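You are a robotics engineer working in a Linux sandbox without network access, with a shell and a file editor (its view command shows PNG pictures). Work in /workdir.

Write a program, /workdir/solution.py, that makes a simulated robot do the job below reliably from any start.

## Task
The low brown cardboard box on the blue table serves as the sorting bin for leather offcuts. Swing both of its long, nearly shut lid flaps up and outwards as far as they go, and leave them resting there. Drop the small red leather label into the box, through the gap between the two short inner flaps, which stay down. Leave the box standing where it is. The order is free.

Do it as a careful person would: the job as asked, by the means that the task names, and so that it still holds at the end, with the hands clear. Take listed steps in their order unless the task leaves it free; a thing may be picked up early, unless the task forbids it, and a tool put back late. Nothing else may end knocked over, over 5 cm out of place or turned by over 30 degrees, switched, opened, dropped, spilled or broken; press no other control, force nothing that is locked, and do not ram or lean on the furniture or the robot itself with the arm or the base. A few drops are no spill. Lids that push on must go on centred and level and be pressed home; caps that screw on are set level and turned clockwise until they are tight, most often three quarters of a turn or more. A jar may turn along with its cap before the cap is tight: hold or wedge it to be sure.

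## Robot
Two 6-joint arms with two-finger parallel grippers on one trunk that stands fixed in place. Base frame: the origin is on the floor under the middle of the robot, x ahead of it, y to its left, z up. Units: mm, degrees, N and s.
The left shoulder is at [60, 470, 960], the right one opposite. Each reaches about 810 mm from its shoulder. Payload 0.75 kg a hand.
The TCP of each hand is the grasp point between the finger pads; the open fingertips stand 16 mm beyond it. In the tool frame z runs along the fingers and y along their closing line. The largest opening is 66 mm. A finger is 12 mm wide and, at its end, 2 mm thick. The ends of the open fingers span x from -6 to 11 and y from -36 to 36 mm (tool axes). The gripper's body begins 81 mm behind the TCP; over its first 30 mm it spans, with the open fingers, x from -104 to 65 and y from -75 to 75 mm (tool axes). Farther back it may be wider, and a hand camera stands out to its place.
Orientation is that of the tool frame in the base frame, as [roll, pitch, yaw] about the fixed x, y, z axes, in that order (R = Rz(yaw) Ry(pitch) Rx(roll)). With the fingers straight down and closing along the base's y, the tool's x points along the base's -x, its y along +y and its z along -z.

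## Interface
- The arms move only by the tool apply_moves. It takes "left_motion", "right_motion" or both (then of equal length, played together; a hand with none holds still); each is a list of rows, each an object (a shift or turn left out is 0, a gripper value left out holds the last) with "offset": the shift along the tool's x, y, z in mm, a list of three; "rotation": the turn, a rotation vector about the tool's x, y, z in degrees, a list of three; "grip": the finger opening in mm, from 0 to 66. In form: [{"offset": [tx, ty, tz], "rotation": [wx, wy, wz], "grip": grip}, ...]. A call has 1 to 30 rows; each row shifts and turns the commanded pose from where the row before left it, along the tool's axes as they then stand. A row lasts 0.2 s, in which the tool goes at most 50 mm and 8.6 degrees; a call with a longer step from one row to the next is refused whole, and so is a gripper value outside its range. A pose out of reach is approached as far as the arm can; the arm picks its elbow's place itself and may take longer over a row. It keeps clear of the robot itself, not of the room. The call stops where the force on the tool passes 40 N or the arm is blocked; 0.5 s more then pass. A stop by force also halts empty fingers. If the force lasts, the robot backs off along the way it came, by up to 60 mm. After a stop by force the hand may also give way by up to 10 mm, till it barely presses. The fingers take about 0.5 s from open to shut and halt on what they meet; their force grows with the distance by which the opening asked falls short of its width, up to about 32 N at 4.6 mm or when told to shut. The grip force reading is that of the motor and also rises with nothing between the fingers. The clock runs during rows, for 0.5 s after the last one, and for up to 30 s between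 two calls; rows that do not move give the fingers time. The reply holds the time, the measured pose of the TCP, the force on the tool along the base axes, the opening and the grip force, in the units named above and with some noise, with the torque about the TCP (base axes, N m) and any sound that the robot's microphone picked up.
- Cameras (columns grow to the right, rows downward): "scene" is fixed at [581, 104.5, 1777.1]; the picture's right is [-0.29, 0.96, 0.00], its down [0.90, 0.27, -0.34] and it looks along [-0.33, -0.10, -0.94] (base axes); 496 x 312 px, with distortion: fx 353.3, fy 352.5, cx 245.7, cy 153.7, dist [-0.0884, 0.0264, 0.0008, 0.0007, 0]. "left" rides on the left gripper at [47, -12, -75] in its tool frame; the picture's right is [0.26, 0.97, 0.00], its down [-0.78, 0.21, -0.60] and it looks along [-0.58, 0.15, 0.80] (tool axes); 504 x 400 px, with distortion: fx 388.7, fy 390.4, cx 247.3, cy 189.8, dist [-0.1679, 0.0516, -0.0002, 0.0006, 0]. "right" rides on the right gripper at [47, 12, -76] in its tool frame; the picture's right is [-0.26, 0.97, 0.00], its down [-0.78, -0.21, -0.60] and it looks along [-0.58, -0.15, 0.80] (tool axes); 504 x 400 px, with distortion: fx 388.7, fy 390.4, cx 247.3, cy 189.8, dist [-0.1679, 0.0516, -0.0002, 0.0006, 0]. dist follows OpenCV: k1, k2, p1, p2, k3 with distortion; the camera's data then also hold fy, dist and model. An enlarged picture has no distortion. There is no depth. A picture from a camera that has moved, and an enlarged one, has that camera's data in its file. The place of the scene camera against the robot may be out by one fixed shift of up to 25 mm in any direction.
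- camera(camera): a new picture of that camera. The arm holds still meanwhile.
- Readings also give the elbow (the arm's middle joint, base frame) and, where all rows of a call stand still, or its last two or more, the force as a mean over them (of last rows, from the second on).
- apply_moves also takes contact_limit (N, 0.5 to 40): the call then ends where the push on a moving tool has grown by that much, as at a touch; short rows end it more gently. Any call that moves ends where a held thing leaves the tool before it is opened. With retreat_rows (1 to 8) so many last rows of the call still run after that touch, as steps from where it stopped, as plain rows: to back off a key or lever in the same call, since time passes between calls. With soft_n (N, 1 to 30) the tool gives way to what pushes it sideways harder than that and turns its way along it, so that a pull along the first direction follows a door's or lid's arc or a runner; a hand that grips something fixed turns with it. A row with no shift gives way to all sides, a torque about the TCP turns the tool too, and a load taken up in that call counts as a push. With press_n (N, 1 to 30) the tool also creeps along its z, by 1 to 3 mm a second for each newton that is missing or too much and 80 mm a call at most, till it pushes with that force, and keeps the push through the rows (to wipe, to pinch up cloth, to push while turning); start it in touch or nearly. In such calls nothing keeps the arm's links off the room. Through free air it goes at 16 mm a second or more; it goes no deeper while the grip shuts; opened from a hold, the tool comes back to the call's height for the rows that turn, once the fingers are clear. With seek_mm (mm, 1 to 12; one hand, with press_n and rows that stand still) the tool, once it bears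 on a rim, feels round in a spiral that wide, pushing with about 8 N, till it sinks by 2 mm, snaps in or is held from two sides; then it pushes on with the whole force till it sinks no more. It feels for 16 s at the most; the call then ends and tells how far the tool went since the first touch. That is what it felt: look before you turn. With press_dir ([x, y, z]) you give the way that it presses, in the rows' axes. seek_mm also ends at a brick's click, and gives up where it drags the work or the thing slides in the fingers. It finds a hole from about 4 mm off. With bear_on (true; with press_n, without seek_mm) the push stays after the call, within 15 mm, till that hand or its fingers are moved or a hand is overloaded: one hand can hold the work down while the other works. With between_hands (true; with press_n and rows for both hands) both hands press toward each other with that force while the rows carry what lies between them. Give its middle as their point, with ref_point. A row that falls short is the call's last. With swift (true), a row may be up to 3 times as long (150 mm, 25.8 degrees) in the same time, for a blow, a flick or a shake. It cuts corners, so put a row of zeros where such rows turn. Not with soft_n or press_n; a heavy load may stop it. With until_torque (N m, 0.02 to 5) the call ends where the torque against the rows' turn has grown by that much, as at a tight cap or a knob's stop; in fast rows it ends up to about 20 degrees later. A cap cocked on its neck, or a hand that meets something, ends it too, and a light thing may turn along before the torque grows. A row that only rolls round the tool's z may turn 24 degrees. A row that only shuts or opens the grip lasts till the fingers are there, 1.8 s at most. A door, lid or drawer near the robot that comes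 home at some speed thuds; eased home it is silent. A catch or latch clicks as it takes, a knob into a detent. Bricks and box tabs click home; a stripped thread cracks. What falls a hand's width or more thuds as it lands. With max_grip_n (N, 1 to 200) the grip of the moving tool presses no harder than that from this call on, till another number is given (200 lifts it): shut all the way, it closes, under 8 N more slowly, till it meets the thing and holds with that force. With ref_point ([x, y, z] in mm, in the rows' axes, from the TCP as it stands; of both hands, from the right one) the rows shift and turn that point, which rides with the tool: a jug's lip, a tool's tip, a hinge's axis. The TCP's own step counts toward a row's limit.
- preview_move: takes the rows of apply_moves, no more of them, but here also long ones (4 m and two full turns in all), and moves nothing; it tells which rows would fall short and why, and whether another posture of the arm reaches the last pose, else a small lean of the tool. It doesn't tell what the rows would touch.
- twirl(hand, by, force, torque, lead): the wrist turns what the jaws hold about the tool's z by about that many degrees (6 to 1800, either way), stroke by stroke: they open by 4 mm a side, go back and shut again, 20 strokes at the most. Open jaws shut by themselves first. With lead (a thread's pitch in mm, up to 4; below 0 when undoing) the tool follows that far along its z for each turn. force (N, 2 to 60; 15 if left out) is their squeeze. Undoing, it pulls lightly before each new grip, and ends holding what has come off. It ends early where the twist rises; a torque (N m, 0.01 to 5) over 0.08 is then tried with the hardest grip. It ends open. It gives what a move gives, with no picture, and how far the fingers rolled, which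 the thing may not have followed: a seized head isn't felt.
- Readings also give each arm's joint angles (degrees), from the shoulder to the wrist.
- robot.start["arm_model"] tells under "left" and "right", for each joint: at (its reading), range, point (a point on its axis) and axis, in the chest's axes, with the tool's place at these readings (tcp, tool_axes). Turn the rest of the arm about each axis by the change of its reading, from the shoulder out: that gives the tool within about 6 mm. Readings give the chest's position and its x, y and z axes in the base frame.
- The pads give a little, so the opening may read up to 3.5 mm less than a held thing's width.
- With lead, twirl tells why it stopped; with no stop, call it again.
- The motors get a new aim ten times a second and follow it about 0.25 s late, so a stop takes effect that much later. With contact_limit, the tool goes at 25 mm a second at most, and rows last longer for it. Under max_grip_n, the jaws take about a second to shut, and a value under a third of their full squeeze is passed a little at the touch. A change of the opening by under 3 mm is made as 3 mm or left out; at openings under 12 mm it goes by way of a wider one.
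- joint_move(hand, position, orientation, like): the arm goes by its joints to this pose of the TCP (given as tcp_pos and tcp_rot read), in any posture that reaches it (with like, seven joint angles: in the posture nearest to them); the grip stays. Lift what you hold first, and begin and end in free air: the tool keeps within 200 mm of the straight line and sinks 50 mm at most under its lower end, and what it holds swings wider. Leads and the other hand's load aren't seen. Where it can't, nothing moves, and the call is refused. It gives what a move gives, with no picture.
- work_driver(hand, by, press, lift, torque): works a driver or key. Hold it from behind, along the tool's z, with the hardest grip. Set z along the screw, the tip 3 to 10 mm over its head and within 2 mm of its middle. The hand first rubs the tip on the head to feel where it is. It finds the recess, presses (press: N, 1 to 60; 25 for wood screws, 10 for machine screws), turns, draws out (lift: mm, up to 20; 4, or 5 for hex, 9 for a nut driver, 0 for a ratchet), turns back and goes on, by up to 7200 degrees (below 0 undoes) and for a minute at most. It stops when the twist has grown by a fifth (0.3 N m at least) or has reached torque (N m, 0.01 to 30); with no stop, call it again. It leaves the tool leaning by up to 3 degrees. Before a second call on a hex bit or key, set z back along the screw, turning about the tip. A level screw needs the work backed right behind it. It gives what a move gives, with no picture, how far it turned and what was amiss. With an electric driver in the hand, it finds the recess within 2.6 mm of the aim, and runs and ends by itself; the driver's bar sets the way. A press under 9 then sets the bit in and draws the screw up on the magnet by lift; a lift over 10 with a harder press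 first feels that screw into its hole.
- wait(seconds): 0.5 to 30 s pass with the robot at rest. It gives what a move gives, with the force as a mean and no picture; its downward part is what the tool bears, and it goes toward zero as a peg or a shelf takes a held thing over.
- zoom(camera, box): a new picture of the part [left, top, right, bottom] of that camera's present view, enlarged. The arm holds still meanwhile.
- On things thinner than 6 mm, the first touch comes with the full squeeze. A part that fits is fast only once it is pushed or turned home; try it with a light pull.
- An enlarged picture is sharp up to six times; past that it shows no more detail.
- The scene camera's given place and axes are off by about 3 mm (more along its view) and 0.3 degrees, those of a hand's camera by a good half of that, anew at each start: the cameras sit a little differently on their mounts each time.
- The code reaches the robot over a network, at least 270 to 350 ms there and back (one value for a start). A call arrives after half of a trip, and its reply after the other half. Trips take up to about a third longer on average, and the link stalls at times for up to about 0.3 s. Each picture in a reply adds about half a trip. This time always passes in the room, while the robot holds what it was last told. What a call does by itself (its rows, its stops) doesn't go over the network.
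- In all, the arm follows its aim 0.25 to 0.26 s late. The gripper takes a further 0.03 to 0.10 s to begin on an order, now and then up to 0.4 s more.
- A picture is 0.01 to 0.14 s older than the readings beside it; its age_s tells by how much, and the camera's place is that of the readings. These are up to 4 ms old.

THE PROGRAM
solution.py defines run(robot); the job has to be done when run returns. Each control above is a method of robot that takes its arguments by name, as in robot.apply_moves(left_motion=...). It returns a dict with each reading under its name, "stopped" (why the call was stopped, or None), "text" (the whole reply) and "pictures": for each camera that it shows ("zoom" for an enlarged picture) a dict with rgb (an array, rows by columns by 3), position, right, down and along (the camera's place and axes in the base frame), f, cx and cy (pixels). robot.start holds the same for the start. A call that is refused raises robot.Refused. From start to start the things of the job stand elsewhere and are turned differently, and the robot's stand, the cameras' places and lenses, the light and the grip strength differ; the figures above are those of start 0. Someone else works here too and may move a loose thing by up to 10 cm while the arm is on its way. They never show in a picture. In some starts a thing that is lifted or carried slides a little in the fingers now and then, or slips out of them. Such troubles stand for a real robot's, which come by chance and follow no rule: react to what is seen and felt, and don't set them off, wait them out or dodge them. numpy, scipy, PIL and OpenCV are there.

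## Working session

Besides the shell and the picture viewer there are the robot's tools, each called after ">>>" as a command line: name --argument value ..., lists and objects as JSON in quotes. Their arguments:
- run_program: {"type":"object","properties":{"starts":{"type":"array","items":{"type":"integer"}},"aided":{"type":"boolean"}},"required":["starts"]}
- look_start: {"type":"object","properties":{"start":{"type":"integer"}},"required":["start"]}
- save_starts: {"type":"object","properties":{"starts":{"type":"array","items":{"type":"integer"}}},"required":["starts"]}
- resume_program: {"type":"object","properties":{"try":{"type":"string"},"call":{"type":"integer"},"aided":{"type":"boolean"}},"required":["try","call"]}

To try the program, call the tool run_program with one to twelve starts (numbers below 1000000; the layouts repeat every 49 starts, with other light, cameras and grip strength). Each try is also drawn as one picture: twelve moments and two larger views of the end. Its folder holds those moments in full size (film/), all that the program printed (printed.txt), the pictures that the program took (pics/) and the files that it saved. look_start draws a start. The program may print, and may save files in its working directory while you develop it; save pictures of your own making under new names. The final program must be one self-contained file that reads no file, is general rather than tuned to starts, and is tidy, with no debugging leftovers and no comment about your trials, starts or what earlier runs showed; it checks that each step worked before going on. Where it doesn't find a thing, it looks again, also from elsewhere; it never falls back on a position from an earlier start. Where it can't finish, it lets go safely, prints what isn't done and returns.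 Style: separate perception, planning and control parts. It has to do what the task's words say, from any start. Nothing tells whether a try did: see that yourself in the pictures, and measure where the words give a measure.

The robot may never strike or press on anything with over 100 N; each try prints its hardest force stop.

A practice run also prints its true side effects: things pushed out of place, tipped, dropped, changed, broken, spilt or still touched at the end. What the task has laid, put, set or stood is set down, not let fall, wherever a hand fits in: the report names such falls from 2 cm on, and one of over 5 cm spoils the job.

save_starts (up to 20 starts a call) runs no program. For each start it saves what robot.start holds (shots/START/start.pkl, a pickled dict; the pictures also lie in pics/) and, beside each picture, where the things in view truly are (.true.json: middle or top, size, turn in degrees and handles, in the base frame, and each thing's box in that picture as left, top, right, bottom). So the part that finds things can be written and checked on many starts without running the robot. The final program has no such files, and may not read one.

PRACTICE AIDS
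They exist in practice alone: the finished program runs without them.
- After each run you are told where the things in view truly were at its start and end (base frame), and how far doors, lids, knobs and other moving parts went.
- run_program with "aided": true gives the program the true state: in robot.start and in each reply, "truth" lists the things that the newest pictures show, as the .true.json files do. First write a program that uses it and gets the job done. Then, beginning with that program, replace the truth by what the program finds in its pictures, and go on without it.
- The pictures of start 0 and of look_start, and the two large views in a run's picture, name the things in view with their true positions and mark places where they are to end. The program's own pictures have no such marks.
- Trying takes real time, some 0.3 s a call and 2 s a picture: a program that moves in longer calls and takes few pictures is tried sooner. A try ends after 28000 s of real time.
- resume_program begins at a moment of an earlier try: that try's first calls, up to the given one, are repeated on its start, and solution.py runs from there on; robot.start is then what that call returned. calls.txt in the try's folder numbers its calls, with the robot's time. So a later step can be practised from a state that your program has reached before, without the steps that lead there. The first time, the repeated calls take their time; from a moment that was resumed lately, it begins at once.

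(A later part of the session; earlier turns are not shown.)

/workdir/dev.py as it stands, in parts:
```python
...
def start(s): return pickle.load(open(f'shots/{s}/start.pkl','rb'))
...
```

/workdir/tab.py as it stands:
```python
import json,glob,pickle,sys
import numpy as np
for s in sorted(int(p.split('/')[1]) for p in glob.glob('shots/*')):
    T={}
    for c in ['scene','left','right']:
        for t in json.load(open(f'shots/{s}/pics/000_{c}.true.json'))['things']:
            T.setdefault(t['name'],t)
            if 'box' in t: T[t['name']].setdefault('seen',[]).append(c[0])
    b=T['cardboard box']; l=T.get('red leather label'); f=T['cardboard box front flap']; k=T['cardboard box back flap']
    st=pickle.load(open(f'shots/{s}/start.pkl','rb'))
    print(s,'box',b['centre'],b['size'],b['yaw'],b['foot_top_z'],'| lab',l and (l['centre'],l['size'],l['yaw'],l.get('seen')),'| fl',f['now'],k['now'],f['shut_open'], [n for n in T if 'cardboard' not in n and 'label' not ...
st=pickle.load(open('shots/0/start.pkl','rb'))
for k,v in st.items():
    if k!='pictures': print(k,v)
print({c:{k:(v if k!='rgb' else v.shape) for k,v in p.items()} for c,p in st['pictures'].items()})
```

View /workdir/runs/008_start4/film.png

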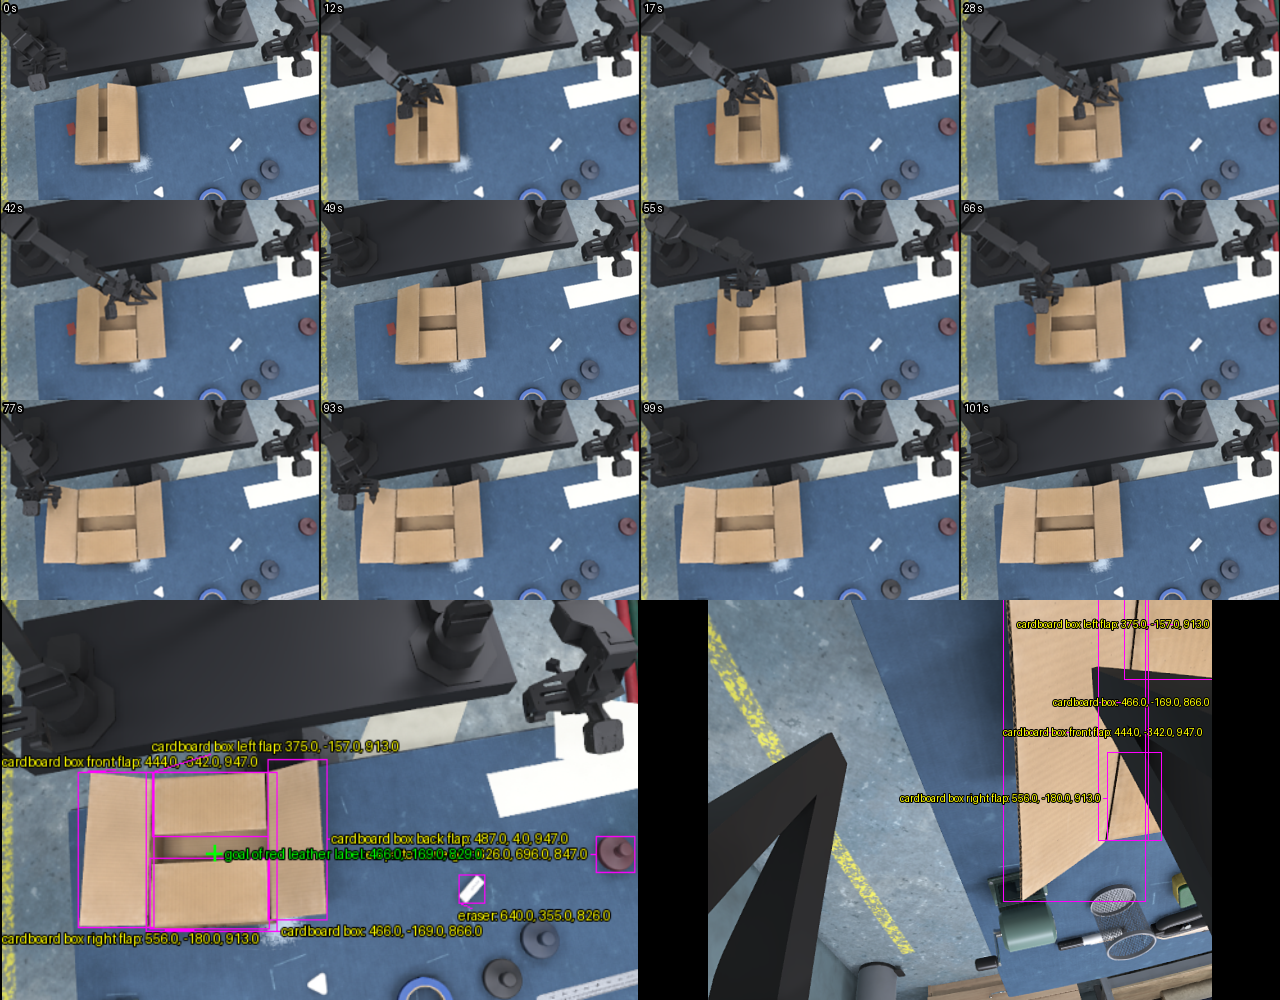

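```bash
cd /workdir; python tab.py; cat runs/008_start4/printed.txt | head -70; python -c "
from dev import *
s=start(1); print(s.keys()); print(s['arm_model']); print(s['text'][:1500])"
```

```text
0 box [456.0, 3.0, 866.0] [308.0, 248.0, 92.0] -12.0 [820.0, 912.0] | lab ([451.0, -197.0, 821.0], [54.0, 36.0, 3.0], -38.0, ['s', 'r']) | fl -60.3 -60.3 [-90.0, 60.0] []
1 box [470.0, 17.0, 866.0] [308.0, 248.0, 92.0] 0.0 [820.0, 912.0] | lab ([458.0, -293.0, 821.0], [54.0, 36.0, 3.0], 8.0, ['s', 'r']) | fl -60.3 -60.3 [-90.0, 60.0] []
2 box [470.0, 26.0, 866.0] [308.0, 248.0, 92.0] 0.0 [820.0, 912.0] | lab ([449.0, -174.0, 821.0], [54.0, 36.0, 3.0], 111.0, ['s', 'l', 'r']) | fl -60.3 -60.3 [-90.0, 60.0] []
3 box [520.0, -135.0, 866.0] [308.0, 248.0, 92.0] 0.0 [820.0, 912.0] | lab ([491.0, -317.0, 821.0], [54.0, 36.0, 3.0], 35.0, ['s', 'r']) | fl -60.3 -60.3 [-90.0, 60.0] ['eraser', 'red pattern weight']
4 box [469.0, -162.0, 866.0] [308.0, 248.0, 92.0] -7.0 [820.0, 912.0] | lab ([443.0, -334.0, 821.0], [54.0, 36.0, 3.0], -171.0, ['s', 'r']) | fl -60.3 -60.3 [-90.0, 60.0] ['eraser', 'red pattern weight']
5 box [500.0, 45.0, 866.0] [308.0, 248.0, 92.0] 4.0 [820.0, 912.0] | lab ([469.0, -226.0, 821.0], [54.0, 36.0, 3.0], -70.0, ['s', 'r']) | fl -60.3 -60.3 [-90.0, 60.0] []
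6 box [512.0, -45.0, 866.0] [308.0, 248.0, 92.0] -11.0 [820.0, 912.0] | lab ([500.0, -314.0, 821.0], [54.0, 36.0, 3.0], -92.0, ['s', 'r']) | fl -60.3 -60.3 [-90.0, 60.0] ['eraser']
7 box [484.0, 76.0, 866.0] [308.0, 248.0, 92.0] 0.0 [820.0, 912.0] | lab ([452.0, -265.0, 821.0], [54.0, 36.0, 3.0], 92.0, ['s', 'r']) | fl -60.3 -60.3 [-90.0, 60.0] []
8 box [557.0, 100.0, 866.0] [308.0, 248.0, 92.0] 0.0 [820.0, 912.0] | lab ([526.0, -247.0, 821.0], [54.0, 36.0, 3.0], -66.0, ['s', 'r']) | fl -60.3 -60.3 [-90.0, 60.0] []
9 box [520.0, -19.0, 866.0] [308.0, 248.0, 92.0] 0.0 [820.0, 912.0] | lab ([499.0, -196.0, 821.0], [54.0, 36.0, 3.0], -31.0, ['s', 'r']) | fl -60.3 -60.3 [-90.0, 60.0] []
10 box [468.0, 1.0, 866.0] [308.0, 248.0, 92.0] 0.0 [820.0, 912.0] | lab ([453.0, -285.0, 821.0], [54.0, 36.0, 3.0], 72.0, ['s', 'r']) | fl -60.3 -60.3 [-90.0, 60.0] []
11 box [470.0, 7.0, 866.0] [308.0, 248.0, 92.0] 0.0 [820.0, 912.0] | lab ([468.0, -341.0, 821.0], [54.0, 36.0, 3.0], -21.0, ['s', 'r']) | fl -60.3 -60.3 [-90.0, 60.0] []
12 box [507.0, 31.0, 866.0] [308.0, 248.0, 92.0] -10.0 [820.0, 912.0] | lab ([487.0, -183.0, 821.0], [54.0, 36.0, 3.0], 156.0, ['s', 'r']) | fl -60.3 -60.3 [-90.0, 60.0] []
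13 box [470.0, -95.0, 866.0] [308.0, 248.0, 92.0] 0.0 [820.0, 912.0] | lab ([460.0, -352.0, 821.0], [54.0, 36.0, 3.0], 59.0, ['s', 'r']) | fl -60.3 -60.3 [-90.0, 60.0] ['eraser', 'red pattern weight']
14 box [520.0, 9.0, 866.0] [308.0, 248.0, 92.0] 0.0 [820.0, 912.0] | lab ([495.0, -164.0, 821.0], [54.0, 36.0, 3.0], -10.0, ['s']) | fl -60.3 -60.3 [-90.0, 60.0] []
15 box [470.0, -143.0, 866.0] [308.0, 248.0, 92.0] 0.0 [820.0, 912.0] | lab ([455.0, -424.0, 821.0], [54.0, 36.0, 3.0], 108.0, ['s', 'r']) | fl -60.3 -60.3 [-90.0, 60.0] []
16 box [465.0, 49.0, 866.0] [308.0, 248.0, 92.0] 11.0 [820.0, 912.0] | lab ([455.0, -195.0, 821.0], [54.0, 36.0, 3.0], 86.0, ['s', 'r']) | fl -60.3 -60.3 [-90.0, 60.0] []
17 box [470.0, -58.0, 866.0] [308.0, 248.0, 92.0] 0.0 [820.0, 912.0] | lab ([440.0, -274.0, 821.0], [54.0, 36.0, 3.0], 22.0, ['s', 'r']) | fl -60.3 -60.3 [-90.0, 60.0] []
18 box [481.0, -114.0, 866.0] [308.0, 248.0, 92.0] -4.0 [820.0, 912.0] | lab ([474.0, -301.0, 821.0], [54.0, 36.0, 3.0], 68.0, ['s', 'r']) | fl -60.3 -60.3 [-90.0, 60.0] ['eraser']
19 box [463.0, 44.0, 866.0] [308.0, 248.0, 92.0] 6.0 [820.0, 912.0] | lab ([460.0, -148.0, 821.0], [54.0, 36.0, 3.0], -92.0, ['s', 'l', 'r']) | fl -60.3 -60.3 [-90.0, 60.0] []
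20 box [520.0, -168.0, 866.0] [308.0, 248.0, 92.0] 0.0 [820.0, 912.0] | lab ([485.0, -384.0, 821.0], [54.0, 36.0, 3.0], -85.0, ['s', 'r']) | fl -60.3 -60.3 [-90.0, 60.0] ['red pattern weight']
21 box [461.0, 88.0, 866.0] [308.0, 248.0, 92.0] -5.0 [820.0, 912.0] | lab ([441.0, -211.0, 821.0], [54.0, 36.0, 3.0], 175.0, ['s', 'r']) | fl -60.3 -60.3 [-90.0, 60.0] []
22 box [470.0, 35.0, 866.0] [308.0, 248.0, 92.0] 0.0 [820.0, 912.0] | lab ([448.0, -265.0, 821.0], [54.0, 36.0, 3.0], -102.0, ['s', 'r']) | fl -60.3 -60.3 [-90.0, 60.0] []
23 box [520.0, -44.0, 866.0] [308.0, 248.0, 92.0] 0.0 [820.0, 912.0] | lab ([516.0, -315.0, 821.0], [54.0, 36.0, 3.0], 170.0, ['s', 'r']) | fl -60.3 -60.3 [-90.0, 60.0] []
24 box [520.0, -24.0, 866.0] [308.0, 248.0, 92.0] 0.0 [820.0, 912.0] | lab ([488.0, -383.0, 821.0], [54.0, 36.0, 3.0], 59.0, ['s', 'r']) | fl -60.3 -60.3 [-90.0, 60.0] []
25 box [518.0, -74.0, 866.0] [308.0, 248.0, 92.0] -3.0 [820.0, 912.0] | lab ([490.0, -296.0, 821.0], [54.0, 36.0, 3.0], -149.0, ['s', 'r']) | fl -60.3 -60.3 [-90.0, 60.0] []
26 box [470.0, -44.0, 866.0] [308.0, 248.0, 92.0] 0.0 [820.0, 912.0] | lab ([430.0, -220.0, 821.0], [54.0, 36.0, 3.0], 128.0, ['s', 'r']) | fl -60.3 -60.3 [-90.0, 60.0] []
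27 box [551.0, 69.0, 866.0] [308.0, 248.0, 92.0] 10.0 [820.0, 912.0] | lab ([539.0, -234.0, 821.0], [54.0, 36.0, 3.0], -54.0, ['s', 'r']) | fl -60.3 -60.3 [-90.0, 60.0] []
28 box [470.0, -51.0, 866.0] [308.0, 248.0, 92.0] 0.0 [820.0, 912.0] | lab ([463.0, -357.0, 821.0], [54.0, 36.0, 3.0], -69.0, ['s', 'r']) | fl -60.3 -60.3 [-90.0, 60.0] []
29 box [520.0, -140.0, 866.0] [308.0, 248.0, 92.0] 0.0 [820.0, 912.0] | lab ([513.0, -391.0, 821.0], [54.0, 36.0, 3.0], 110.0, ['s', 'r']) | fl -60.3 -60.3 [-90.0, 60.0] ['eraser', 'red pattern weight']
30 box [520.0, -105.0, 866.0] [308.0, 248.0, 92.0] 0.0 [820.0, 912.0] | lab ([519.0, -298.0, 821.0], [54.0, 36.0, 3.0], -179.0, ['s', 'r']) | fl -60.3 -60.3 [-90.0, 60.0] []
31 box [451.0, -52.0, 866.0] [308.0, 248.0, 92.0] 3.0 [820.0, 912.0] | lab ([431.0, -370.0, 821.0], [54.0, 36.0, 3.0], -91.0, ['s', 'r']) | fl -60.3 -60.3 [-90.0, 60.0] []
32 box [520.0, -48.0, 866.0] [308.0, 248.0, 92.0] 0.0 [820.0, 912.0] | lab ([509.0, -241.0, 821.0], [54.0, 36.0, 3.0], 53.0, ['s']) | fl -60.3 -60.3 [-90.0, 60.0] []
33 box [470.0, -70.0, 866.0] [308.0, 248.0, 92.0] 0.0 [820.0, 912.0] | lab ([447.0, -415.0, 821.0], [54.0, 36.0, 3.0], 168.0, ['s', 'r']) | fl -60.3 -60.3 [-90.0, 60.0] ['eraser', 'red pattern weight']
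34 box [451.0, 4.0, 866.0] [308.0, 248.0, 92.0] -7.0 [820.0, 912.0] | lab ([431.0, -335.0, 821.0], [54.0, 36.0, 3.0], -5.0, ['s', 'r']) | fl -60.3 -60.3 [-90.0, 60.0] []
35 box [520.0, -14.0, 866.0] [308.0, 248.0, 92.0] 0.0 [820.0, 912.0] | lab ([493.0, -184.0, 821.0], [54.0, 36.0, 3.0], 139.0, ['s', 'r']) | fl -60.3 -60.3 [-90.0, 60.0] []
36 box [480.0, 38.0, 866.0] [308.0, 248.0, 92.0] 2.0 [820.0, 912.0] | lab ([463.0, -203.0, 821.0], [54.0, 36.0, 3.0], 58.0, ['s', 'r']) | fl -60.3 -60.3 [-90.0, 60.0] []
37 box [470.0, -154.0, 866.0] [308.0, 248.0, 92.0] 0.0 [820.0, 912.0] | lab ([433.0, -322.0, 821.0], [54.0, 36.0, 3.0], 19.0, ['s', 'r']) | fl -60.3 -60.3 [-90.0, 60.0] ['eraser', 'red pattern weight']
38 box [470.0, 35.0, 866.0] [308.0, 248.0, 92.0] 0.0 [820.0, 912.0] | lab ([467.0, -219.0, 821.0], [54.0, 36.0, 3.0], -138.0, ['s', 'r']) | fl -60.3 -60.3 [-90.0, 60.0] []
39 box [478.0, -69.0, 866.0] [308.0, 248.0, 92.0] 6.0 [820.0, 912.0] | lab ([460.0, -250.0, 821.0], [54.0, 36.0, 3.0], 9.0, ['s', 'r']) | fl -60.3 -60.3 [-90.0, 60.0] ['eraser', 'red pattern weight']
40 box [470.0, -133.0, 866.0] [308.0, 248.0, 92.0] 0.0 [820.0, 912.0] | lab ([460.0, -388.0, 821.0], [54.0, 36.0, 3.0], 163.0, ['s', 'r']) | fl -60.3 -60.3 [-90.0, 60.0] ['eraser', 'red pattern weight']
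41 box [470.0, 11.0, 866.0] [308.0, 248.0, 92.0] 0.0 [820.0, 912.0] | lab ([450.0, -221.0, 821.0], [54.0, 36.0, 3.0], -163.0, ['s', 'r']) | fl -60.3 -60.3 [-90.0, 60.0] []
42 box [520.0, -67.0, 866.0] [308.0, 248.0, 92.0] 0.0 [820.0, 912.0] | lab ([510.0, -414.0, 821.0], [54.0, 36.0, 3.0], -82.0, ['s', 'r']) | fl -60.3 -60.3 [-90.0, 60.0] []
43 box [500.0, 64.0, 866.0] [308.0, 248.0, 92.0] 6.0 [820.0, 912.0] | lab ([472.0, -189.0, 821.0], [54.0, 36.0, 3.0], 172.0, ['s', 'r']) | fl -60.3 -60.3 [-90.0, 60.0] []
44 box [531.0, -19.0, 866.0] [308.0, 248.0, 92.0] -7.0 [820.0, 912.0] | lab ([520.0, -334.0, 821.0], [54.0, 36.0, 3.0], 117.0, ['s', 'r']) | fl -60.3 -60.3 [-90.0, 60.0] []
45 box [570.0, 4.0, 866.0] [308.0, 248.0, 92.0] 0.0 [820.0, 912.0] | lab ([563.0, -252.0, 821.0], [54.0, 36.0, 3.0], 84.0, ['s', 'r']) | fl -60.3 -60.3 [-90.0, 60.0] []
46 box [470.0, -46.0, 866.0] [308.0, 248.0, 92.0] 0.0 [820.0, 912.0] | lab ([441.0, -255.0, 821.0], [54.0, 36.0, 3.0], 25.0, ['s', 'r']) | fl -60.3 -60.3 [-90.0, 60.0] ['eraser']
47 box [518.0, -45.0, 866.0] [308.0, 248.0, 92.0] 11.0 [820.0, 912.0] | lab ([518.0, -304.0, 821.0], [54.0, 36.0, 3.0], -160.0, ['s', 'r']) | fl -60.3 -60.3 [-90.0, 60.0] ['red pattern weight', 'eraser']
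48 box [570.0, 16.0, 866.0] [308.0, 248.0, 92.0] 0.0 [820.0, 912.0] | lab ([561.0, -166.0, 821.0], [54.0, 36.0, 3.0], -124.0, ['s', 'r']) | fl -60.3 -60.3 [-90.0, 60.0] []
49 box [456.0, 3.0, 866.0] [308.0, 248.0, 92.0] -12.0 [820.0, 912.0] | lab ([451.0, -197.0, 821.0], [54.0, 36.0, 3.0], -38.0, ['s', 'r']) | fl -60.3 -60.3 [-90.0, 60.0] []
50 box [470.0, 17.0, 866.0] [308.0, 248.0, 92.0] 0.0 [820.0, 912.0] | lab ([458.0, -293.0, 821.0], [54.0, 36.0, 3.0], 8.0, ['s', 'r']) | fl -60.3 -60.3 [-90.0, 60.0] []
51 box [470.0, 26.0, 866.0] [308.0, 248.0, 92.0] 0.0 [820.0, 912.0] | lab ([449.0, -174.0, 821.0], [54.0, 36.0, 3.0], 111.0, ['s', 'l', 'r']) | fl -60.3 -60.3 [-90.0, 60.0] []
52 box [520.0, -135.0, 866.0] [308.0, 248.0, 92.0] 0.0 [820.0, 912.0] | lab ([491.0, -317.0, 821.0], [54.0, 36.0, 3.0], 35.0, ['s', 'r']) | fl -60.3 -60.3 [-90.0, 60.0] []
53 box [469.0, -162.0, 866.0] [308.0, 248.0, 92.0] -7.0 [820.0, 912.0] | lab ([443.0, -334.0, 821.0], [54.0, 36.0, 3.0], -171.0, ['s', 'r']) | fl -60.3 -60.3 [-90.0, 60.0] ['eraser', 'red pattern weight']
54 box [500.0, 45.0, 866.0] [308.0, 248.0, 92.0] 4.0 [820.0, 912.0] | lab ([469.0, -226.0, 821.0], [54.0, 36.0, 3.0], -70.0, ['s', 'r']) | fl -60.3 -60.3 [-90.0, 60.0] []
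55 box [512.0, -45.0, 866.0] [308.0, 248.0, 92.0] -11.0 [820.0, 912.0] | lab ([500.0, -314.0, 821.0], [54.0, 36.0, 3.0], -92.0, ['s', 'r']) | fl -60.3 -60.3 [-90.0, 60.0] []
56 box [484.0, 76.0, 866.0] [308.0, 248.0, 92.0] 0.0 [820.0, 912.0] | lab ([452.0, -265.0, 821.0], [54.0, 36.0, 3.0], 92.0, ['s', 'r']) | fl -60.3 -60.3 [-90.0, 60.0] []
57 box [557.0, 100.0, 866.0] [308.0, 248.0, 92.0] 0.0 [820.0, 912.0] | lab ([526.0, -247.0, 821.0], [54.0, 36.0, 3.0], -66.0, ['s', 'r']) | fl -60.3 -60.3 [-90.0, 60.0] []
58 box [520.0, -19.0, 866.0] [308.0, 248.0, 92.0] 0.0 [820.0, 912.0] | lab ([499.0, -196.0, 821.0], [54.0, 36.0, 3.0], -32.0, ['s', 'r']) | fl -60.3 -60.3 [-90.0, 60.0] []
59 box [468.0, 1.0, 866.0] [308.0, 248.0, 92.0] 0.0 [820.0, 912.0] | lab ([453.0, -285.0, 821.0], [54.0, 36.0, 3.0], 72.0, ['s', 'r']) | fl -60.3 -60.3 [-90.0, 60.0] []
stopped None
text time: 0.0
left_tcp_pos: [270.0, 107.6, 1137.0]
left_tcp_rot: [179.4, -0.3, 179.9]
left_ft_force: [0.3, -1.1, 0.3]
left_wrist_torque: [-0.02, 0.01, 0.03]
left_finger_gap: 65.9
left_gripper_force: 0.0
left_joint angles: [59.9, 15.9, 0.0, 53.6, 0.0, 111.1, 59.8]
left_elbow: [130.2, 349.0, 1231.9]
right_tcp_pos: [256.1, -136.6, 1138.5]
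right_tcp_rot: [-179.5, -0.2, -180.0]
right_ft_force: [0.2, -0.4, 0.0]
right_wrist_torque: [0.02, 0.03, 0.01]
right_finger_gap: 65.9
right_gripper_force: 0.0
right_joint angles: [59.6, 8.4, 0.0, 64.1, 0.0, 108.0, 59.5]
right_elbow: [112.0, -381.0, 1248.0]
chest position: [-0.1, -0.0, 959.9]
chest axes: [[1.0, -0.0002, 0.0], [0.0002, 1.0, 0.0], [0.0, 0.0, 1.0]]
time 0.0
left_tcp_pos [270.0, 107.6, 1137.0]
left_tcp_rot [179.4, -0.3, 179.9]
left_ft_force [0.3, -1.1, 0.3]
left_wrist_torque [-0.02, 0.01, 0.03]
left_finger_gap 65.9
left_gripper_force 0.0
left_joint angles [59.9, 15.9, 0.0, 53.6, 0.0, 111.1, 59.8]
left_elbow [130.2, 349.0, 1231.9]
right_tcp_pos [256.1, -136.6, 1138.5]
right_tcp_rot [-179.5, -0.2, -180.0]
right_ft_force [0.2, -0.4, 0.0]
right_wrist_torque [0.02, 0.03, 0.01]
right_finger_gap 65.9
right_gripper_force 0.0
right_joint angles [59.6, 8.4, 0.0, 64.1, 0.0, 108.0, 59.5]
right_elbow [112.0, -381.0, 1248.0]
chest position [-0.1, -0.0, 959.9]
chest axes [[1.0, -0.0002, 0.0], [0.0002, 1.0, 0.0], [0.0, 0.0, 1.0]]
arm_model {'left': {'at': [59.93, 15.93, 0.0, 53.63, -0.02, 111.07, 59.83], 'range': [[-175.0, 175.0], [-104.0, 70.0], [0.0, 0.0], [2.0, 178.0], [-175.0, 175.0], [-105.0, 126.0], [-175.0, 175.0]], 'point': [[60.0, 470.0, -48.0], [60.0, 470.0, 0.0], [60.0, 470.0, 0.0], [130.0, 349.2, 272.1], [223.9, 187.0, 342.0], [270.8, 105.9, 376.9], [270.3, 106.9, 272.2]], 'axis': [[0.0, 0.0, -1.0], [0.8654, 0.5011, 0.0], [0.0, 0.0, 0.0], [0.8654, 0.5011, 0.0], [-0.4695, 0.8109, -0.3493], [0.8653, 0.5012, 0.0003], [0.0053, -0.0096, 0.9999]], 'slides': [False, False, False, False, False, False, False], 'tcp': [269.8, 107.9, 177.2], 'tool_axes': [[-1.0, 0.0007, 0.0045], [0.0007, 1.0, 0.0096], [-0.0045, 0.0096, -0.9999]]}, 'right': {'at': [59.56, 8.39, 0.0, 64.13, 0.01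, 108.0, 59.47], 'range': [[-175.0, 175.0], [-104.0, 70.0], [0.0, 0.0], [2.0, 178.0], [-175.0, 175.0], [-105.0, 126.0], [-175.0, 175.0]], 'point': [[60.0, -470.0, -48.1], [60.0, -470.0, 0.0], [60.0, -470.0, 0.0], [112.0, -381.5, 288.1], [208.7, -217.0, 348.1], [257.0, -134.7, 378.2], [256.5, -135.6, 273.4]], 'axis': [[0.0, 0.0, 1.0], [-0.8622, 0.5066, 0.0], [0.0, 0.0, 0.0], [-0.8622, 0.5066, 0.0], [0.4833, 0.8224, 0.3003], [-0.8622, 0.5066, 0.0001], [-0.0048, -0.0079, -1.0]], 'slides': [False, False, False, False, False, False, False], 'tcp': [256.1, -136.3, 178.4], 'tool_axes': [[-1.0, -0.0009, 0.004], [-0.0009, 1.0, -0.0079], [-0.004, -0.0079, -1.0]]}}
{'scene': {'position': array([ 581. ,  104.5, 1777.1]), 'right': array([-0.2883,  0.9575,  0.    ]), 'down': array([ 0.8993,  0.2707, -0.3435]), 'along': array([-0.3289, -0.099 , -0.9391]), 'f': 353.3, 'cx': 245.7, 'cy': 153.7, 'fy': 352.5, 'dist': array([-0.0884,  0.0264,  0.0008,  0.0007,  0.    ]), 'model': 'radial', 'age_s': 0.017, 'rgb': (312, 496, 3)}, 'right': {'position': array([ 209.7, -122.9, 1214.3]), 'right': array([ 0.2541,  0.9671, -0.008 ]), 'down': array([ 0.7776, -0.1993,  0.5963]), 'along': array([ 0.5751, -0.1578, -0.8027]), 'f': 388.7, 'cx': 247.3, 'cy': 189.8, 'fy': 390.4, 'dist': array([-0.1679,  0.0516, -0.0002,  0.0006,  0.    ]), 'model': 'radial', 'age_s': 0.042, 'rgb': (400, 504, 3)}, 'left': {'position': array([ 224.4,   95.1, 1213.3]), 'right': array([-0.2562,  0.9666,  0.0103]), 'down': array([0.7774, 0.1998, 0.5965]), 'along': array([ 0.5745,  0.1609, -0.8025]), 'f': 388.7, 'cx': 247.3, 'cy': 189.8, 'fy': 390.4, 'dist': array([-0.1679,  0.0516, -0.0002,  0.0006,  0.    ]), 'model': 'radial', 'age_s': 0.021, 'rgb': (400, 504, 3)}}
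t 1.7 cmd [ 278. -159. 1120.] err [-2.2 -4.4  0.3] [-0.6  0.3  0.2] dq [20.  9. -7. -5. -4. 26.] qerr [-0.05 -0.56  0.63 -0.08  0.52 -0.35] F [-8.5, -13.8, -10.6] gap 65.9 None
t 4.2 cmd [ 412. -179. 1057.] err [-0.2  1.7 -3.8] [-0.7  0.6  0.4] dq [-22.  -3.  23.  18. -48. -23.] qerr [ 0.22  0.76 -0.52 -0.22  0.72 -0.03] F [10.6, 7.6, 5.4] gap 65.9 None
t 6.0 cmd [ 416. -148. 1022.] err [ 0.5 -1.7  6.4] [ 0.4 -0.4  0.3] dq [ 3.  4.  1. -1. -6.  2.] qerr [-0.38 -0.6  -0.28  0.51  0.45 -0.77] F [1.1, -0.6, 6.2] gap 65.9 None
t 7.2 cmd [ 416. -146. 1015.] err [ 0.6 -0.9  5.9] [ 0.6 -0.5 -0.1] dq [ 0.  1.  0. -1. -1.  1.] qerr [-0.2  -0.59 -0.14  0.25  0.06 -0.19] F [-0.9, -1.0, 3.8] gap 65.9 None
t 9.7 cmd [ 421. -112.  982.] err [-2.1 -3.1 -0.3] [-0.5  0.5  0.1] dq [ 3.  6. -1. -1. -5.  3.] qerr [-0.12 -0.33  0.24 -0.11  0.84 -0.02] F [-11.0, -10.1, -2.3] gap 65.9 None
    flap -60.3 box [469.0, -162.0, 866.0] -7.0 0
t 11.7 cmd [ 421. -108.  993.] err [-0.6 -3.2 -1.2] [-0.4  0.2  0. ] dq [ 0.  0. -2. -1.  2.  1.] qerr [-0.2  -0.23  0.38 -0.13  0.28 -0.17] F [-12.3, -11.5, -5.0] gap 65.9 None
    flap -58.8 box [469.0, -162.0, 866.0] -7.0 0
t 13.2 cmd [ 423.  -96. 1007.] err [-0.3 -4.  -1.1] [-0.4  0.  -0.1] dq [ 1.  0. -3.  0.  1.  1.] qerr [-0.25 -0.37  0.59 -0.21  0.08 -0.09] F [-12.4, -11.9, -5.4] gap 65.9 None
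    flap -50.2 box [469.0, -162.0, 866.0] -7.0 0
t 14.7 cmd [ 424.  -82. 1023.] err [-1.1 -4.3 -2.2] [-0.7  0.2 -0. ] dq [ 0.  0. -2.  2.  0.  0.] qerr [-0.18 -0.35  0.65 -0.37  0.33 -0.01] F [-10.3, -12.1, -3.4] gap 65.9 None
    flap -40.4 box [469.0, -162.0, 866.0] -7.0 0
t 16.5 cmd [ 427.  -60. 1040.] err [-0.9 -4.  -1.3] [-0.7  0.2 -0.1] dq [ 1.  1. -4.  3. -1.  0.] qerr [-0.15 -0.36  0.46 -0.48  0.51  0.24] F [-11.5, -12.4, -4.6] gap 65.9 None
    flap -23.6 box [469.0, -162.0, 866.0] -7.0 0
t 19.0 cmd [ 430.  -38. 1049.] err [-1.2 -3.8 -1.9] [-0.8  0.   0. ] dq [ 1.  2. -3.  2. -2.  0.] qerr [-0.07 -0.4   0.61 -0.68  0.38  0.18] F [-10.9, -11.8, -3.4] gap 65.9 None
    flap -9.2 box [469.0, -162.0, 866.0] -7.0 0
t 20.6 cmd [ 433.  -14. 1051.] err [-1.5 -3.1 -1.7] [-0.6 -0.  -0.1] dq [ 1.  2. -2.  3. -4. -0.] qerr [ 0.03 -0.47  0.8  -0.7  -0.01  0.41] F [-11.9, -14.2, -3.9] gap 65.9 None
    flap 5.2 box [469.0, -162.0, 866.0] -7.0 0
t 22.6 cmd [ 435.    9. 1046.] err [-0.7 -3.9 -2.4] [-0.8  0.3  0.2] dq [ 1.  3. -2.  4. -4. -2.] qerr [-0.24 -0.3   0.47 -0.26  0.73 -0.09] F [-9.2, -11.0, -1.1] gap 65.9 None
    flap 18.9 box [469.0, -162.0, 866.0] -7.0 0
t 24.2 cmd [ 438.   30. 1035.] err [-0.4 -3.9 -2. ] [-0.9  0.4 -0.2] dq [ 1.  3. -1.  5. -5. -3.] qerr [-0.16 -0.31  0.34 -1.23  0.78  1.08] F [-12.7, -14.6, -2.4] gap 65.9 None
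    flap 33.0 box [469.0, -162.0, 866.0] -7.0 0
t 25.7 cmd [ 439.   41. 1024.] err [ 0.6 -1.9  1.6] [-0.3 -0.   0. ] dq [ 0.  2. -0.  7. -4. -6.] qerr [-0.16 -0.25 -0.05 -0.68  0.47  0.46] F [-5.2, -7.2, 3.5] gap 65.9 None
    flap 42.2 box [469.0, -162.0, 866.0] -7.0 0
t 27.0 cmd [ 440.   46. 1017.] err [ 0.9 -0.6  5.7] [ 0.1 -0.4 -0. ] dq [ 0.  1.  0.  4. -2. -4.] qerr [-0.07 -0.36 -0.41 -1.02  0.34  0.87] F [1.9, 0.9, 5.6] gap 65.9 None
    flap 45.9 box [469.0, -162.0, 866.0] -7.0 0
t 28.4 cmd [ 440.   50. 1012.] err [ 0.9 -0.5  5.2] [ 0.1 -0.1  0.1] dq [ 0.  1.  0.  4. -1. -4.] qerr [-0.16 -0.27 -0.52 -0.85  0.64  0.85] F [0.7, 0.1, 5.3] gap 65.9 None
    flap 49.9 box [469.0, -162.0, 866.0] -7.0 0
t 29.5 cmd [ 441.   53. 1006.] err [ 1.4 -0.3  6.3] [ 0.  -0.3  0. ] dq [ 0.  1.  0.  5. -1. -4.] qerr [-0.12 -0.29 -0.69 -1.76  0.56  1.63] F [3.6, 1.2, 6.0] gap 65.9 None
    flap 53.3 box [469.0, -162.0, 866.0] -7.0 0
t 31.2 cmd [ 441.   56. 1000.] err [ 1.4 -0.4  5.6] [ 0.  -0.4  0.1] dq [ 0.  1.  0.  3. -1. -3.] qerr [-0.13 -0.28 -0.55 -1.53  0.44  1.25] F [2.9, 1.0, 6.0] gap 65.9 None
    flap 57.6 box [469.0, -162.0, 866.0] -7.0 0
t 32.4 cmd [442.  59. 994.] err [ 1.3 -1.5  6.7] [ 0.1 -0.4 -0.1] dq [ 0.  1.  0.  2. -1. -1.] qerr [-0.14 -0.58 -0.21 -1.47  0.21  1.28] F [-3.1, -4.9, 4.9] gap 65.7 None
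    flap 60.0 box [469.0, -161.0, 867.0] -7.0 0
t 33.5 cmd [442.  62. 988.] err [ 0.7 -1.8  8. ] [ 0.2 -0.4 -0.1] dq [ 0.  1.  0.  2. -1. -2.] qerr [-0.14 -0.78 -0.06 -1.3   0.25  1.21] F [-5.3, -6.3, 6.5] gap 65.5 None
    flap 60.0 box [469.0, -159.0, 872.0] -7.0 3
t 34.6 cmd [ 442.   52. 1013.] err [  0.8   2.7 -18.2] [-1.2  0.7 -0. ] dq [-0. -1.  0. -5.  2.  5.] qerr [ 0.19  1.83 -0.24 -0.13 -0.36 -0.05] F [10.5, 11.9, -3.6] gap 65.9 None
    flap 60.0 box [469.0, -160.0, 870.0] -7.0 2
t 36.2 cmd [ 442.   22. 1073.] err [  0.9   3.9 -24.1] [-1.7  1.2  0.2] dq [-2. -7.  0. -9.  7.  9.] qerr [ 0.24  2.15  0.13 -0.18 -0.21 -0.13] F [3.4, 3.5, -7.1] gap 65.9 None
    flap 60.0 box [468.0, -160.0, 866.0] -7.0 0
    flap 60.0 box [468.0, -160.0, 866.0] -7.0 0
t 44.9 cmd [ 278. -159. 1120.] err [  2.5   2.8 -12. ] [-1.   0.5  0.2] dq [ 10. -17.  -5. -45.  74.  29.] qerr [-0.03  1.1   0.92 -0.1  -0.87 -0.19] F [0.9, 2.0, -5.9] gap 65.9 None
t 48.3 cmd [ 300. -420. 1140.] err [ 4.2  1.1 -2.4] [0.1 0.3 0.2] dq [-46. -24.  20.   5.   5. -52.] qerr [-0.08  0.85 -0.25  0.16 -0.32 -0.23] F [11.5, 3.2, 7.4] gap 65.9 None
t 52.3 cmd [ 278. -159. 1120.] err [-0.9 -3.3 -0.1] [ 0.2 -0.   0.1] dq [ 45.  22. -19.  -5.  -5.  52.] qerr [-0.21 -0.81  1.04  0.11 -0.43 -0.27] F [-7.6, -13.3, -12.2] gap 65.9 None
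t 55.0 cmd [ 415. -150. 1052.] err [-3.  -0.7  0.1] [0.3 0.4 0.3] dq [ -4.  24. -18. -23.   2. -11.] qerr [ 0.06 -0.66  0.91  0.52 -0.25 -0.07] F [-14.3, -18.2, -8.0] gap 65.9 None
t 56.9 cmd [ 412. -172. 1017.] err [  1.5   2.6 -11.9] [-1.2  0.9  0.3] dq [-1. -2. 13.  0. -9.  3.] qerr [ 0.07  1.74 -0.38 -0.02  0.01 -0.29] F [13.6, 19.2, 3.3] gap 65.9 None
t 58.1 cmd [ 410. -174. 1029.] err [  1.6   3.  -12.6] [-1.1  0.9  0.3] dq [-0. -2.  0.  0. -0.  0.] qerr [ 0.08  1.71 -0.18 -0.01 -0.23 -0.18] F [11.6, 16.2, 2.5] gap 65.9 None
t 60.8 cmd [ 409. -196.  977.] err [  0.4   2.7 -10. ] [-0.8  1.  -0.1] dq [-2. -2. 12.  0. -9.  3.] qerr [ 0.06  1.68 -0.66  0.32  0.25 -0.08] F [11.5, 15.9, 1.8] gap 65.9 None
    flap -60.8 box [468.0, -160.0, 866.0] -7.0 0
t 63.0 cmd [ 408. -208.  989.] err [  1.7   4.3 -11.8] [-0.4  0.8 -0.1] dq [-1. -2.  1. -0.  0. -1.] qerr [ 0.04  1.87 -0.6   0.38 -0.32  0.27] F [12.5, 14.3, 0.0] gap 65.9 None
    flap -60.8 box [468.0, -160.0, 866.0] -7.0 0
t 64.5 cmd [ 406. -221. 1002.] err [  1.    5.2 -10.1] [-0.8  0.8  0. ] dq [-1. -3.  1.  0.  1. -2.] qerr [ 0.33  1.93 -0.83  0.1   0.18  0.26] F [11.6, 15.6, 0.5] gap 65.9 None
    flap -54.7 box [468.0, -160.0, 866.0] -7.0 0
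t 66.0 cmd [ 404. -236. 1016.] err [ 0.8  3.3 -9.6] [-0.9  0.9  0.1] dq [-2. -4.  2.  0. -0. -2.] qerr [ 0.2   1.59 -0.36  0.1   0.05  0.03] F [12.0, 14.8, 3.8] gap 65.9 None
    flap -43.4 box [468.0, -161.0, 866.0] -7.0 0
t 67.7 cmd [ 401. -261. 1032.] err [ 1.5  3.6 -9.1] [-1.   0.9  0.2] dq [-2. -5.  3.  1. -1. -3.] qerr [ 0.28  1.66 -0.4  -0.1   0.11 -0.  ] F [11.6, 13.3, 3.3] gap 65.9 None
    flap -28.9 box [468.0, -161.0, 866.0] -7.0 0
t 70.1 cmd [ 398. -287. 1039.] err [ 1.6  2.8 -7.4] [-0.9  0.7  0.3] dq [-3. -5.  4.  1. -2. -2.] qerr [ 0.27  1.37 -0.23 -0.22  0.02 -0.01] F [11.1, 13.0, 4.8] gap 65.9 None
    flap -14.7 box [468.0, -161.0, 866.0] -7.0 0
t 71.8 cmd [ 395. -313. 1039.] err [ 1.8  4.1 -6.4] [-0.6  0.7  0.3] dq [-3. -4.  5.  1. -3. -2.] qerr [ 0.33  1.39 -0.44  0.01  0.03  0.07] F [12.9, 11.5, 5.0] gap 65.9 None
    flap 1.4 box [468.0, -161.0, 866.0] -7.0 0
t 74.1 cmd [ 391. -339. 1033.] err [ 1.6  3.6 -5.6] [-0.4  0.9 -0. ] dq [-4. -4.  5.  1. -4. -2.] qerr [ 0.28  1.34 -0.5   0.15  0.2   0.24] F [12.2, 9.3, 4.0] gap 65.9 None
    flap 18.3 box [468.0, -161.0, 866.0] -7.0 0
t 75.9 cmd [ 389. -362. 1021.] err [ 1.8  3.  -5.6] [-0.3  0.8 -0.1] dq [-4. -3.  5.  1. -5. -2.] qerr [ 0.25  1.26 -0.35  0.07  0.01  0.33] F [11.8, 9.3, 3.9] gap 65.9 None
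    flap 35.3 box [468.0, -161.0, 866.0] -7.0 0
t 77.4 cmd [ 387. -376. 1009.] err [ 1.6  2.3 -4.8] [-0.3  0.7 -0.1] dq [-3. -1.  4.  1. -3. -2.] qerr [ 0.21  1.15 -0.35  0.04  0.07  0.27] F [11.5, 7.8, 3.8] gap 65.9 None
    flap 46.5 box [468.0, -161.0, 866.0] -7.0 0
t 78.7 cmd [ 386. -382. 1002.] err [ 1.4  2.  -5. ] [-0.1  1.  -0.2] dq [-1. -0.  2.  1. -2. -1.] qerr [ 0.03  1.23 -0.47  0.39  0.24  0.02] F [12.6, 9.0, 3.7] gap 65.9 None
    flap 52.0 box [468.0, -161.0, 866.0] -7.0 0
t 79.8 cmd [ 386. -386.  997.] err [ 1.9  2.2 -5.1] [ 0.1  0.7 -0.1] dq [-1. -0.  2.  0. -2. -0.] qerr [-0.02  1.13 -0.32  0.41 -0.19  0.  ] F [12.0, 8.4, 3.5] gap 65.9 None
dict_keys(['stopped', 'text', 'time', 'left_tcp_pos', 'left_tcp_rot', 'left_ft_force', 'left_wrist_torque', 'left_finger_gap', 'left_gripper_force', 'left_joint angles', 'left_elbow', 'right_tcp_pos', 'right_tcp_rot', 'right_ft_force', 'right_wrist_torque', 'right_finger_gap', 'right_gripper_force', 'right_joint angles', 'right_elbow', 'chest position', 'chest axes', 'pictures', 'arm_model'])
{'left': {'at': [59.77, 13.06, 0.0, 57.66, -0.01, 109.84, 59.67], 'range': [[-175.0, 175.0], [-104.0, 70.0], [0.0, 0.0], [2.0, 178.0], [-175.0, 175.0], [-105.0, 126.0], [-175.0, 175.0]], 'point': [[60.0, 470.0, -48.0], [60.0, 470.0, 0.0], [60.0, 470.0, 0.0], [123.3, 361.3, 278.8], [218.3, 198.2, 344.9], [265.9, 116.7, 377.9], [265.4, 117.5, 273.1]], 'axis': [[0.0, 0.0, -1.0], [0.8641, 0.5034, 0.0], [0.0, 0.0, 0.0], [0.8641, 0.5034, 0.0], [-0.4752, 0.8156, -0.3303], [0.864, 0.5035, 0.0002], [0.0047, -0.0084, 1.0]], 'slides': [False, False, False, False, False, False, False], 'tcp': [265.0, 118.3, 178.1], 'tool_axes': [[-1.0, 0.0009, 0.0039], [0.0009, 1.0, 0.0084], [-0.0039, 0.0084, -1.0]]}, 'right': {'at': [59.91, 15.19, 0.0, 54.62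, -0.06, 110.81, 59.86], 'range': [[-175.0, 175.0], [-104.0, 70.0], [0.0, 0.0], [2.0, 178.0], [-175.0, 175.0], [-105.0, 126.0], [-175.0, 175.0]], 'point': [[60.0, -470.0, -48.1], [60.0, -470.0, 0.0], [60.0, -470.0, 0.0], [128.2, -352.2, 273.9], [222.3, -189.8, 342.9], [269.4, -108.6, 377.4], [268.9, -109.6, 272.7]], 'axis': [[0.0, 0.0, 1.0], [-0.8653, 0.5013, 0.0], [0.0, 0.0, 0.0], [-0.8653, 0.5013, 0.0], [0.4705, 0.8121, 0.3451], [-0.8651, 0.5016, -0.0011], [-0.0045, -0.0099, -0.9999]], 'slides': [False, False, False, False, False, False, False], 'tcp': [268.5, -110.6, 177.7], 'tool_axes': [[-1.0, 0.0003, 0.0037], [0.0003, 1.0, -0.0099], [-0.0037, -0.0099, -0.9999]]}}
time: 0.0
left_tcp_pos: [264.8, 118.3, 1138.1]
left_tcp_rot: [179.5, -0.2, 179.9]
left_ft_force: [0.4, 0.6, 0.7]
left_wrist_torque: [0.04, 0.0, -0.01]
left_finger_gap: 66.1
left_gripper_force: 0.0
left_joint angles: [59.8, 13.1, 0.0, 57.7, 0.0, 109.8, 59.7]
left_elbow: [123.0, 361.0, 1239.0]
right_tcp_pos: [268.4, -110.6, 1137.8]
right_tcp_rot: [-179.4, -0.2, 180.0]
right_ft_force: [-0.4, -0.6, -0.9]
right_wrist_torque: [0.01, -0.03, 0.0]
right_finger_gap: 66.1
right_gripper_force: 0.1
right_joint angles: [59.9, 15.2, 0.0, 54.6, -0.1, 110.8, 59.9]
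right_elbow: [128.0, -352.1, 1234.1]
chest position: [-0.1, 0.1, 959.9]
chest axes: [[1.0, -0.0002, 0.0], [0.0002, 1.0, 0.0], [0.0, 0.0, 1.0]]
```

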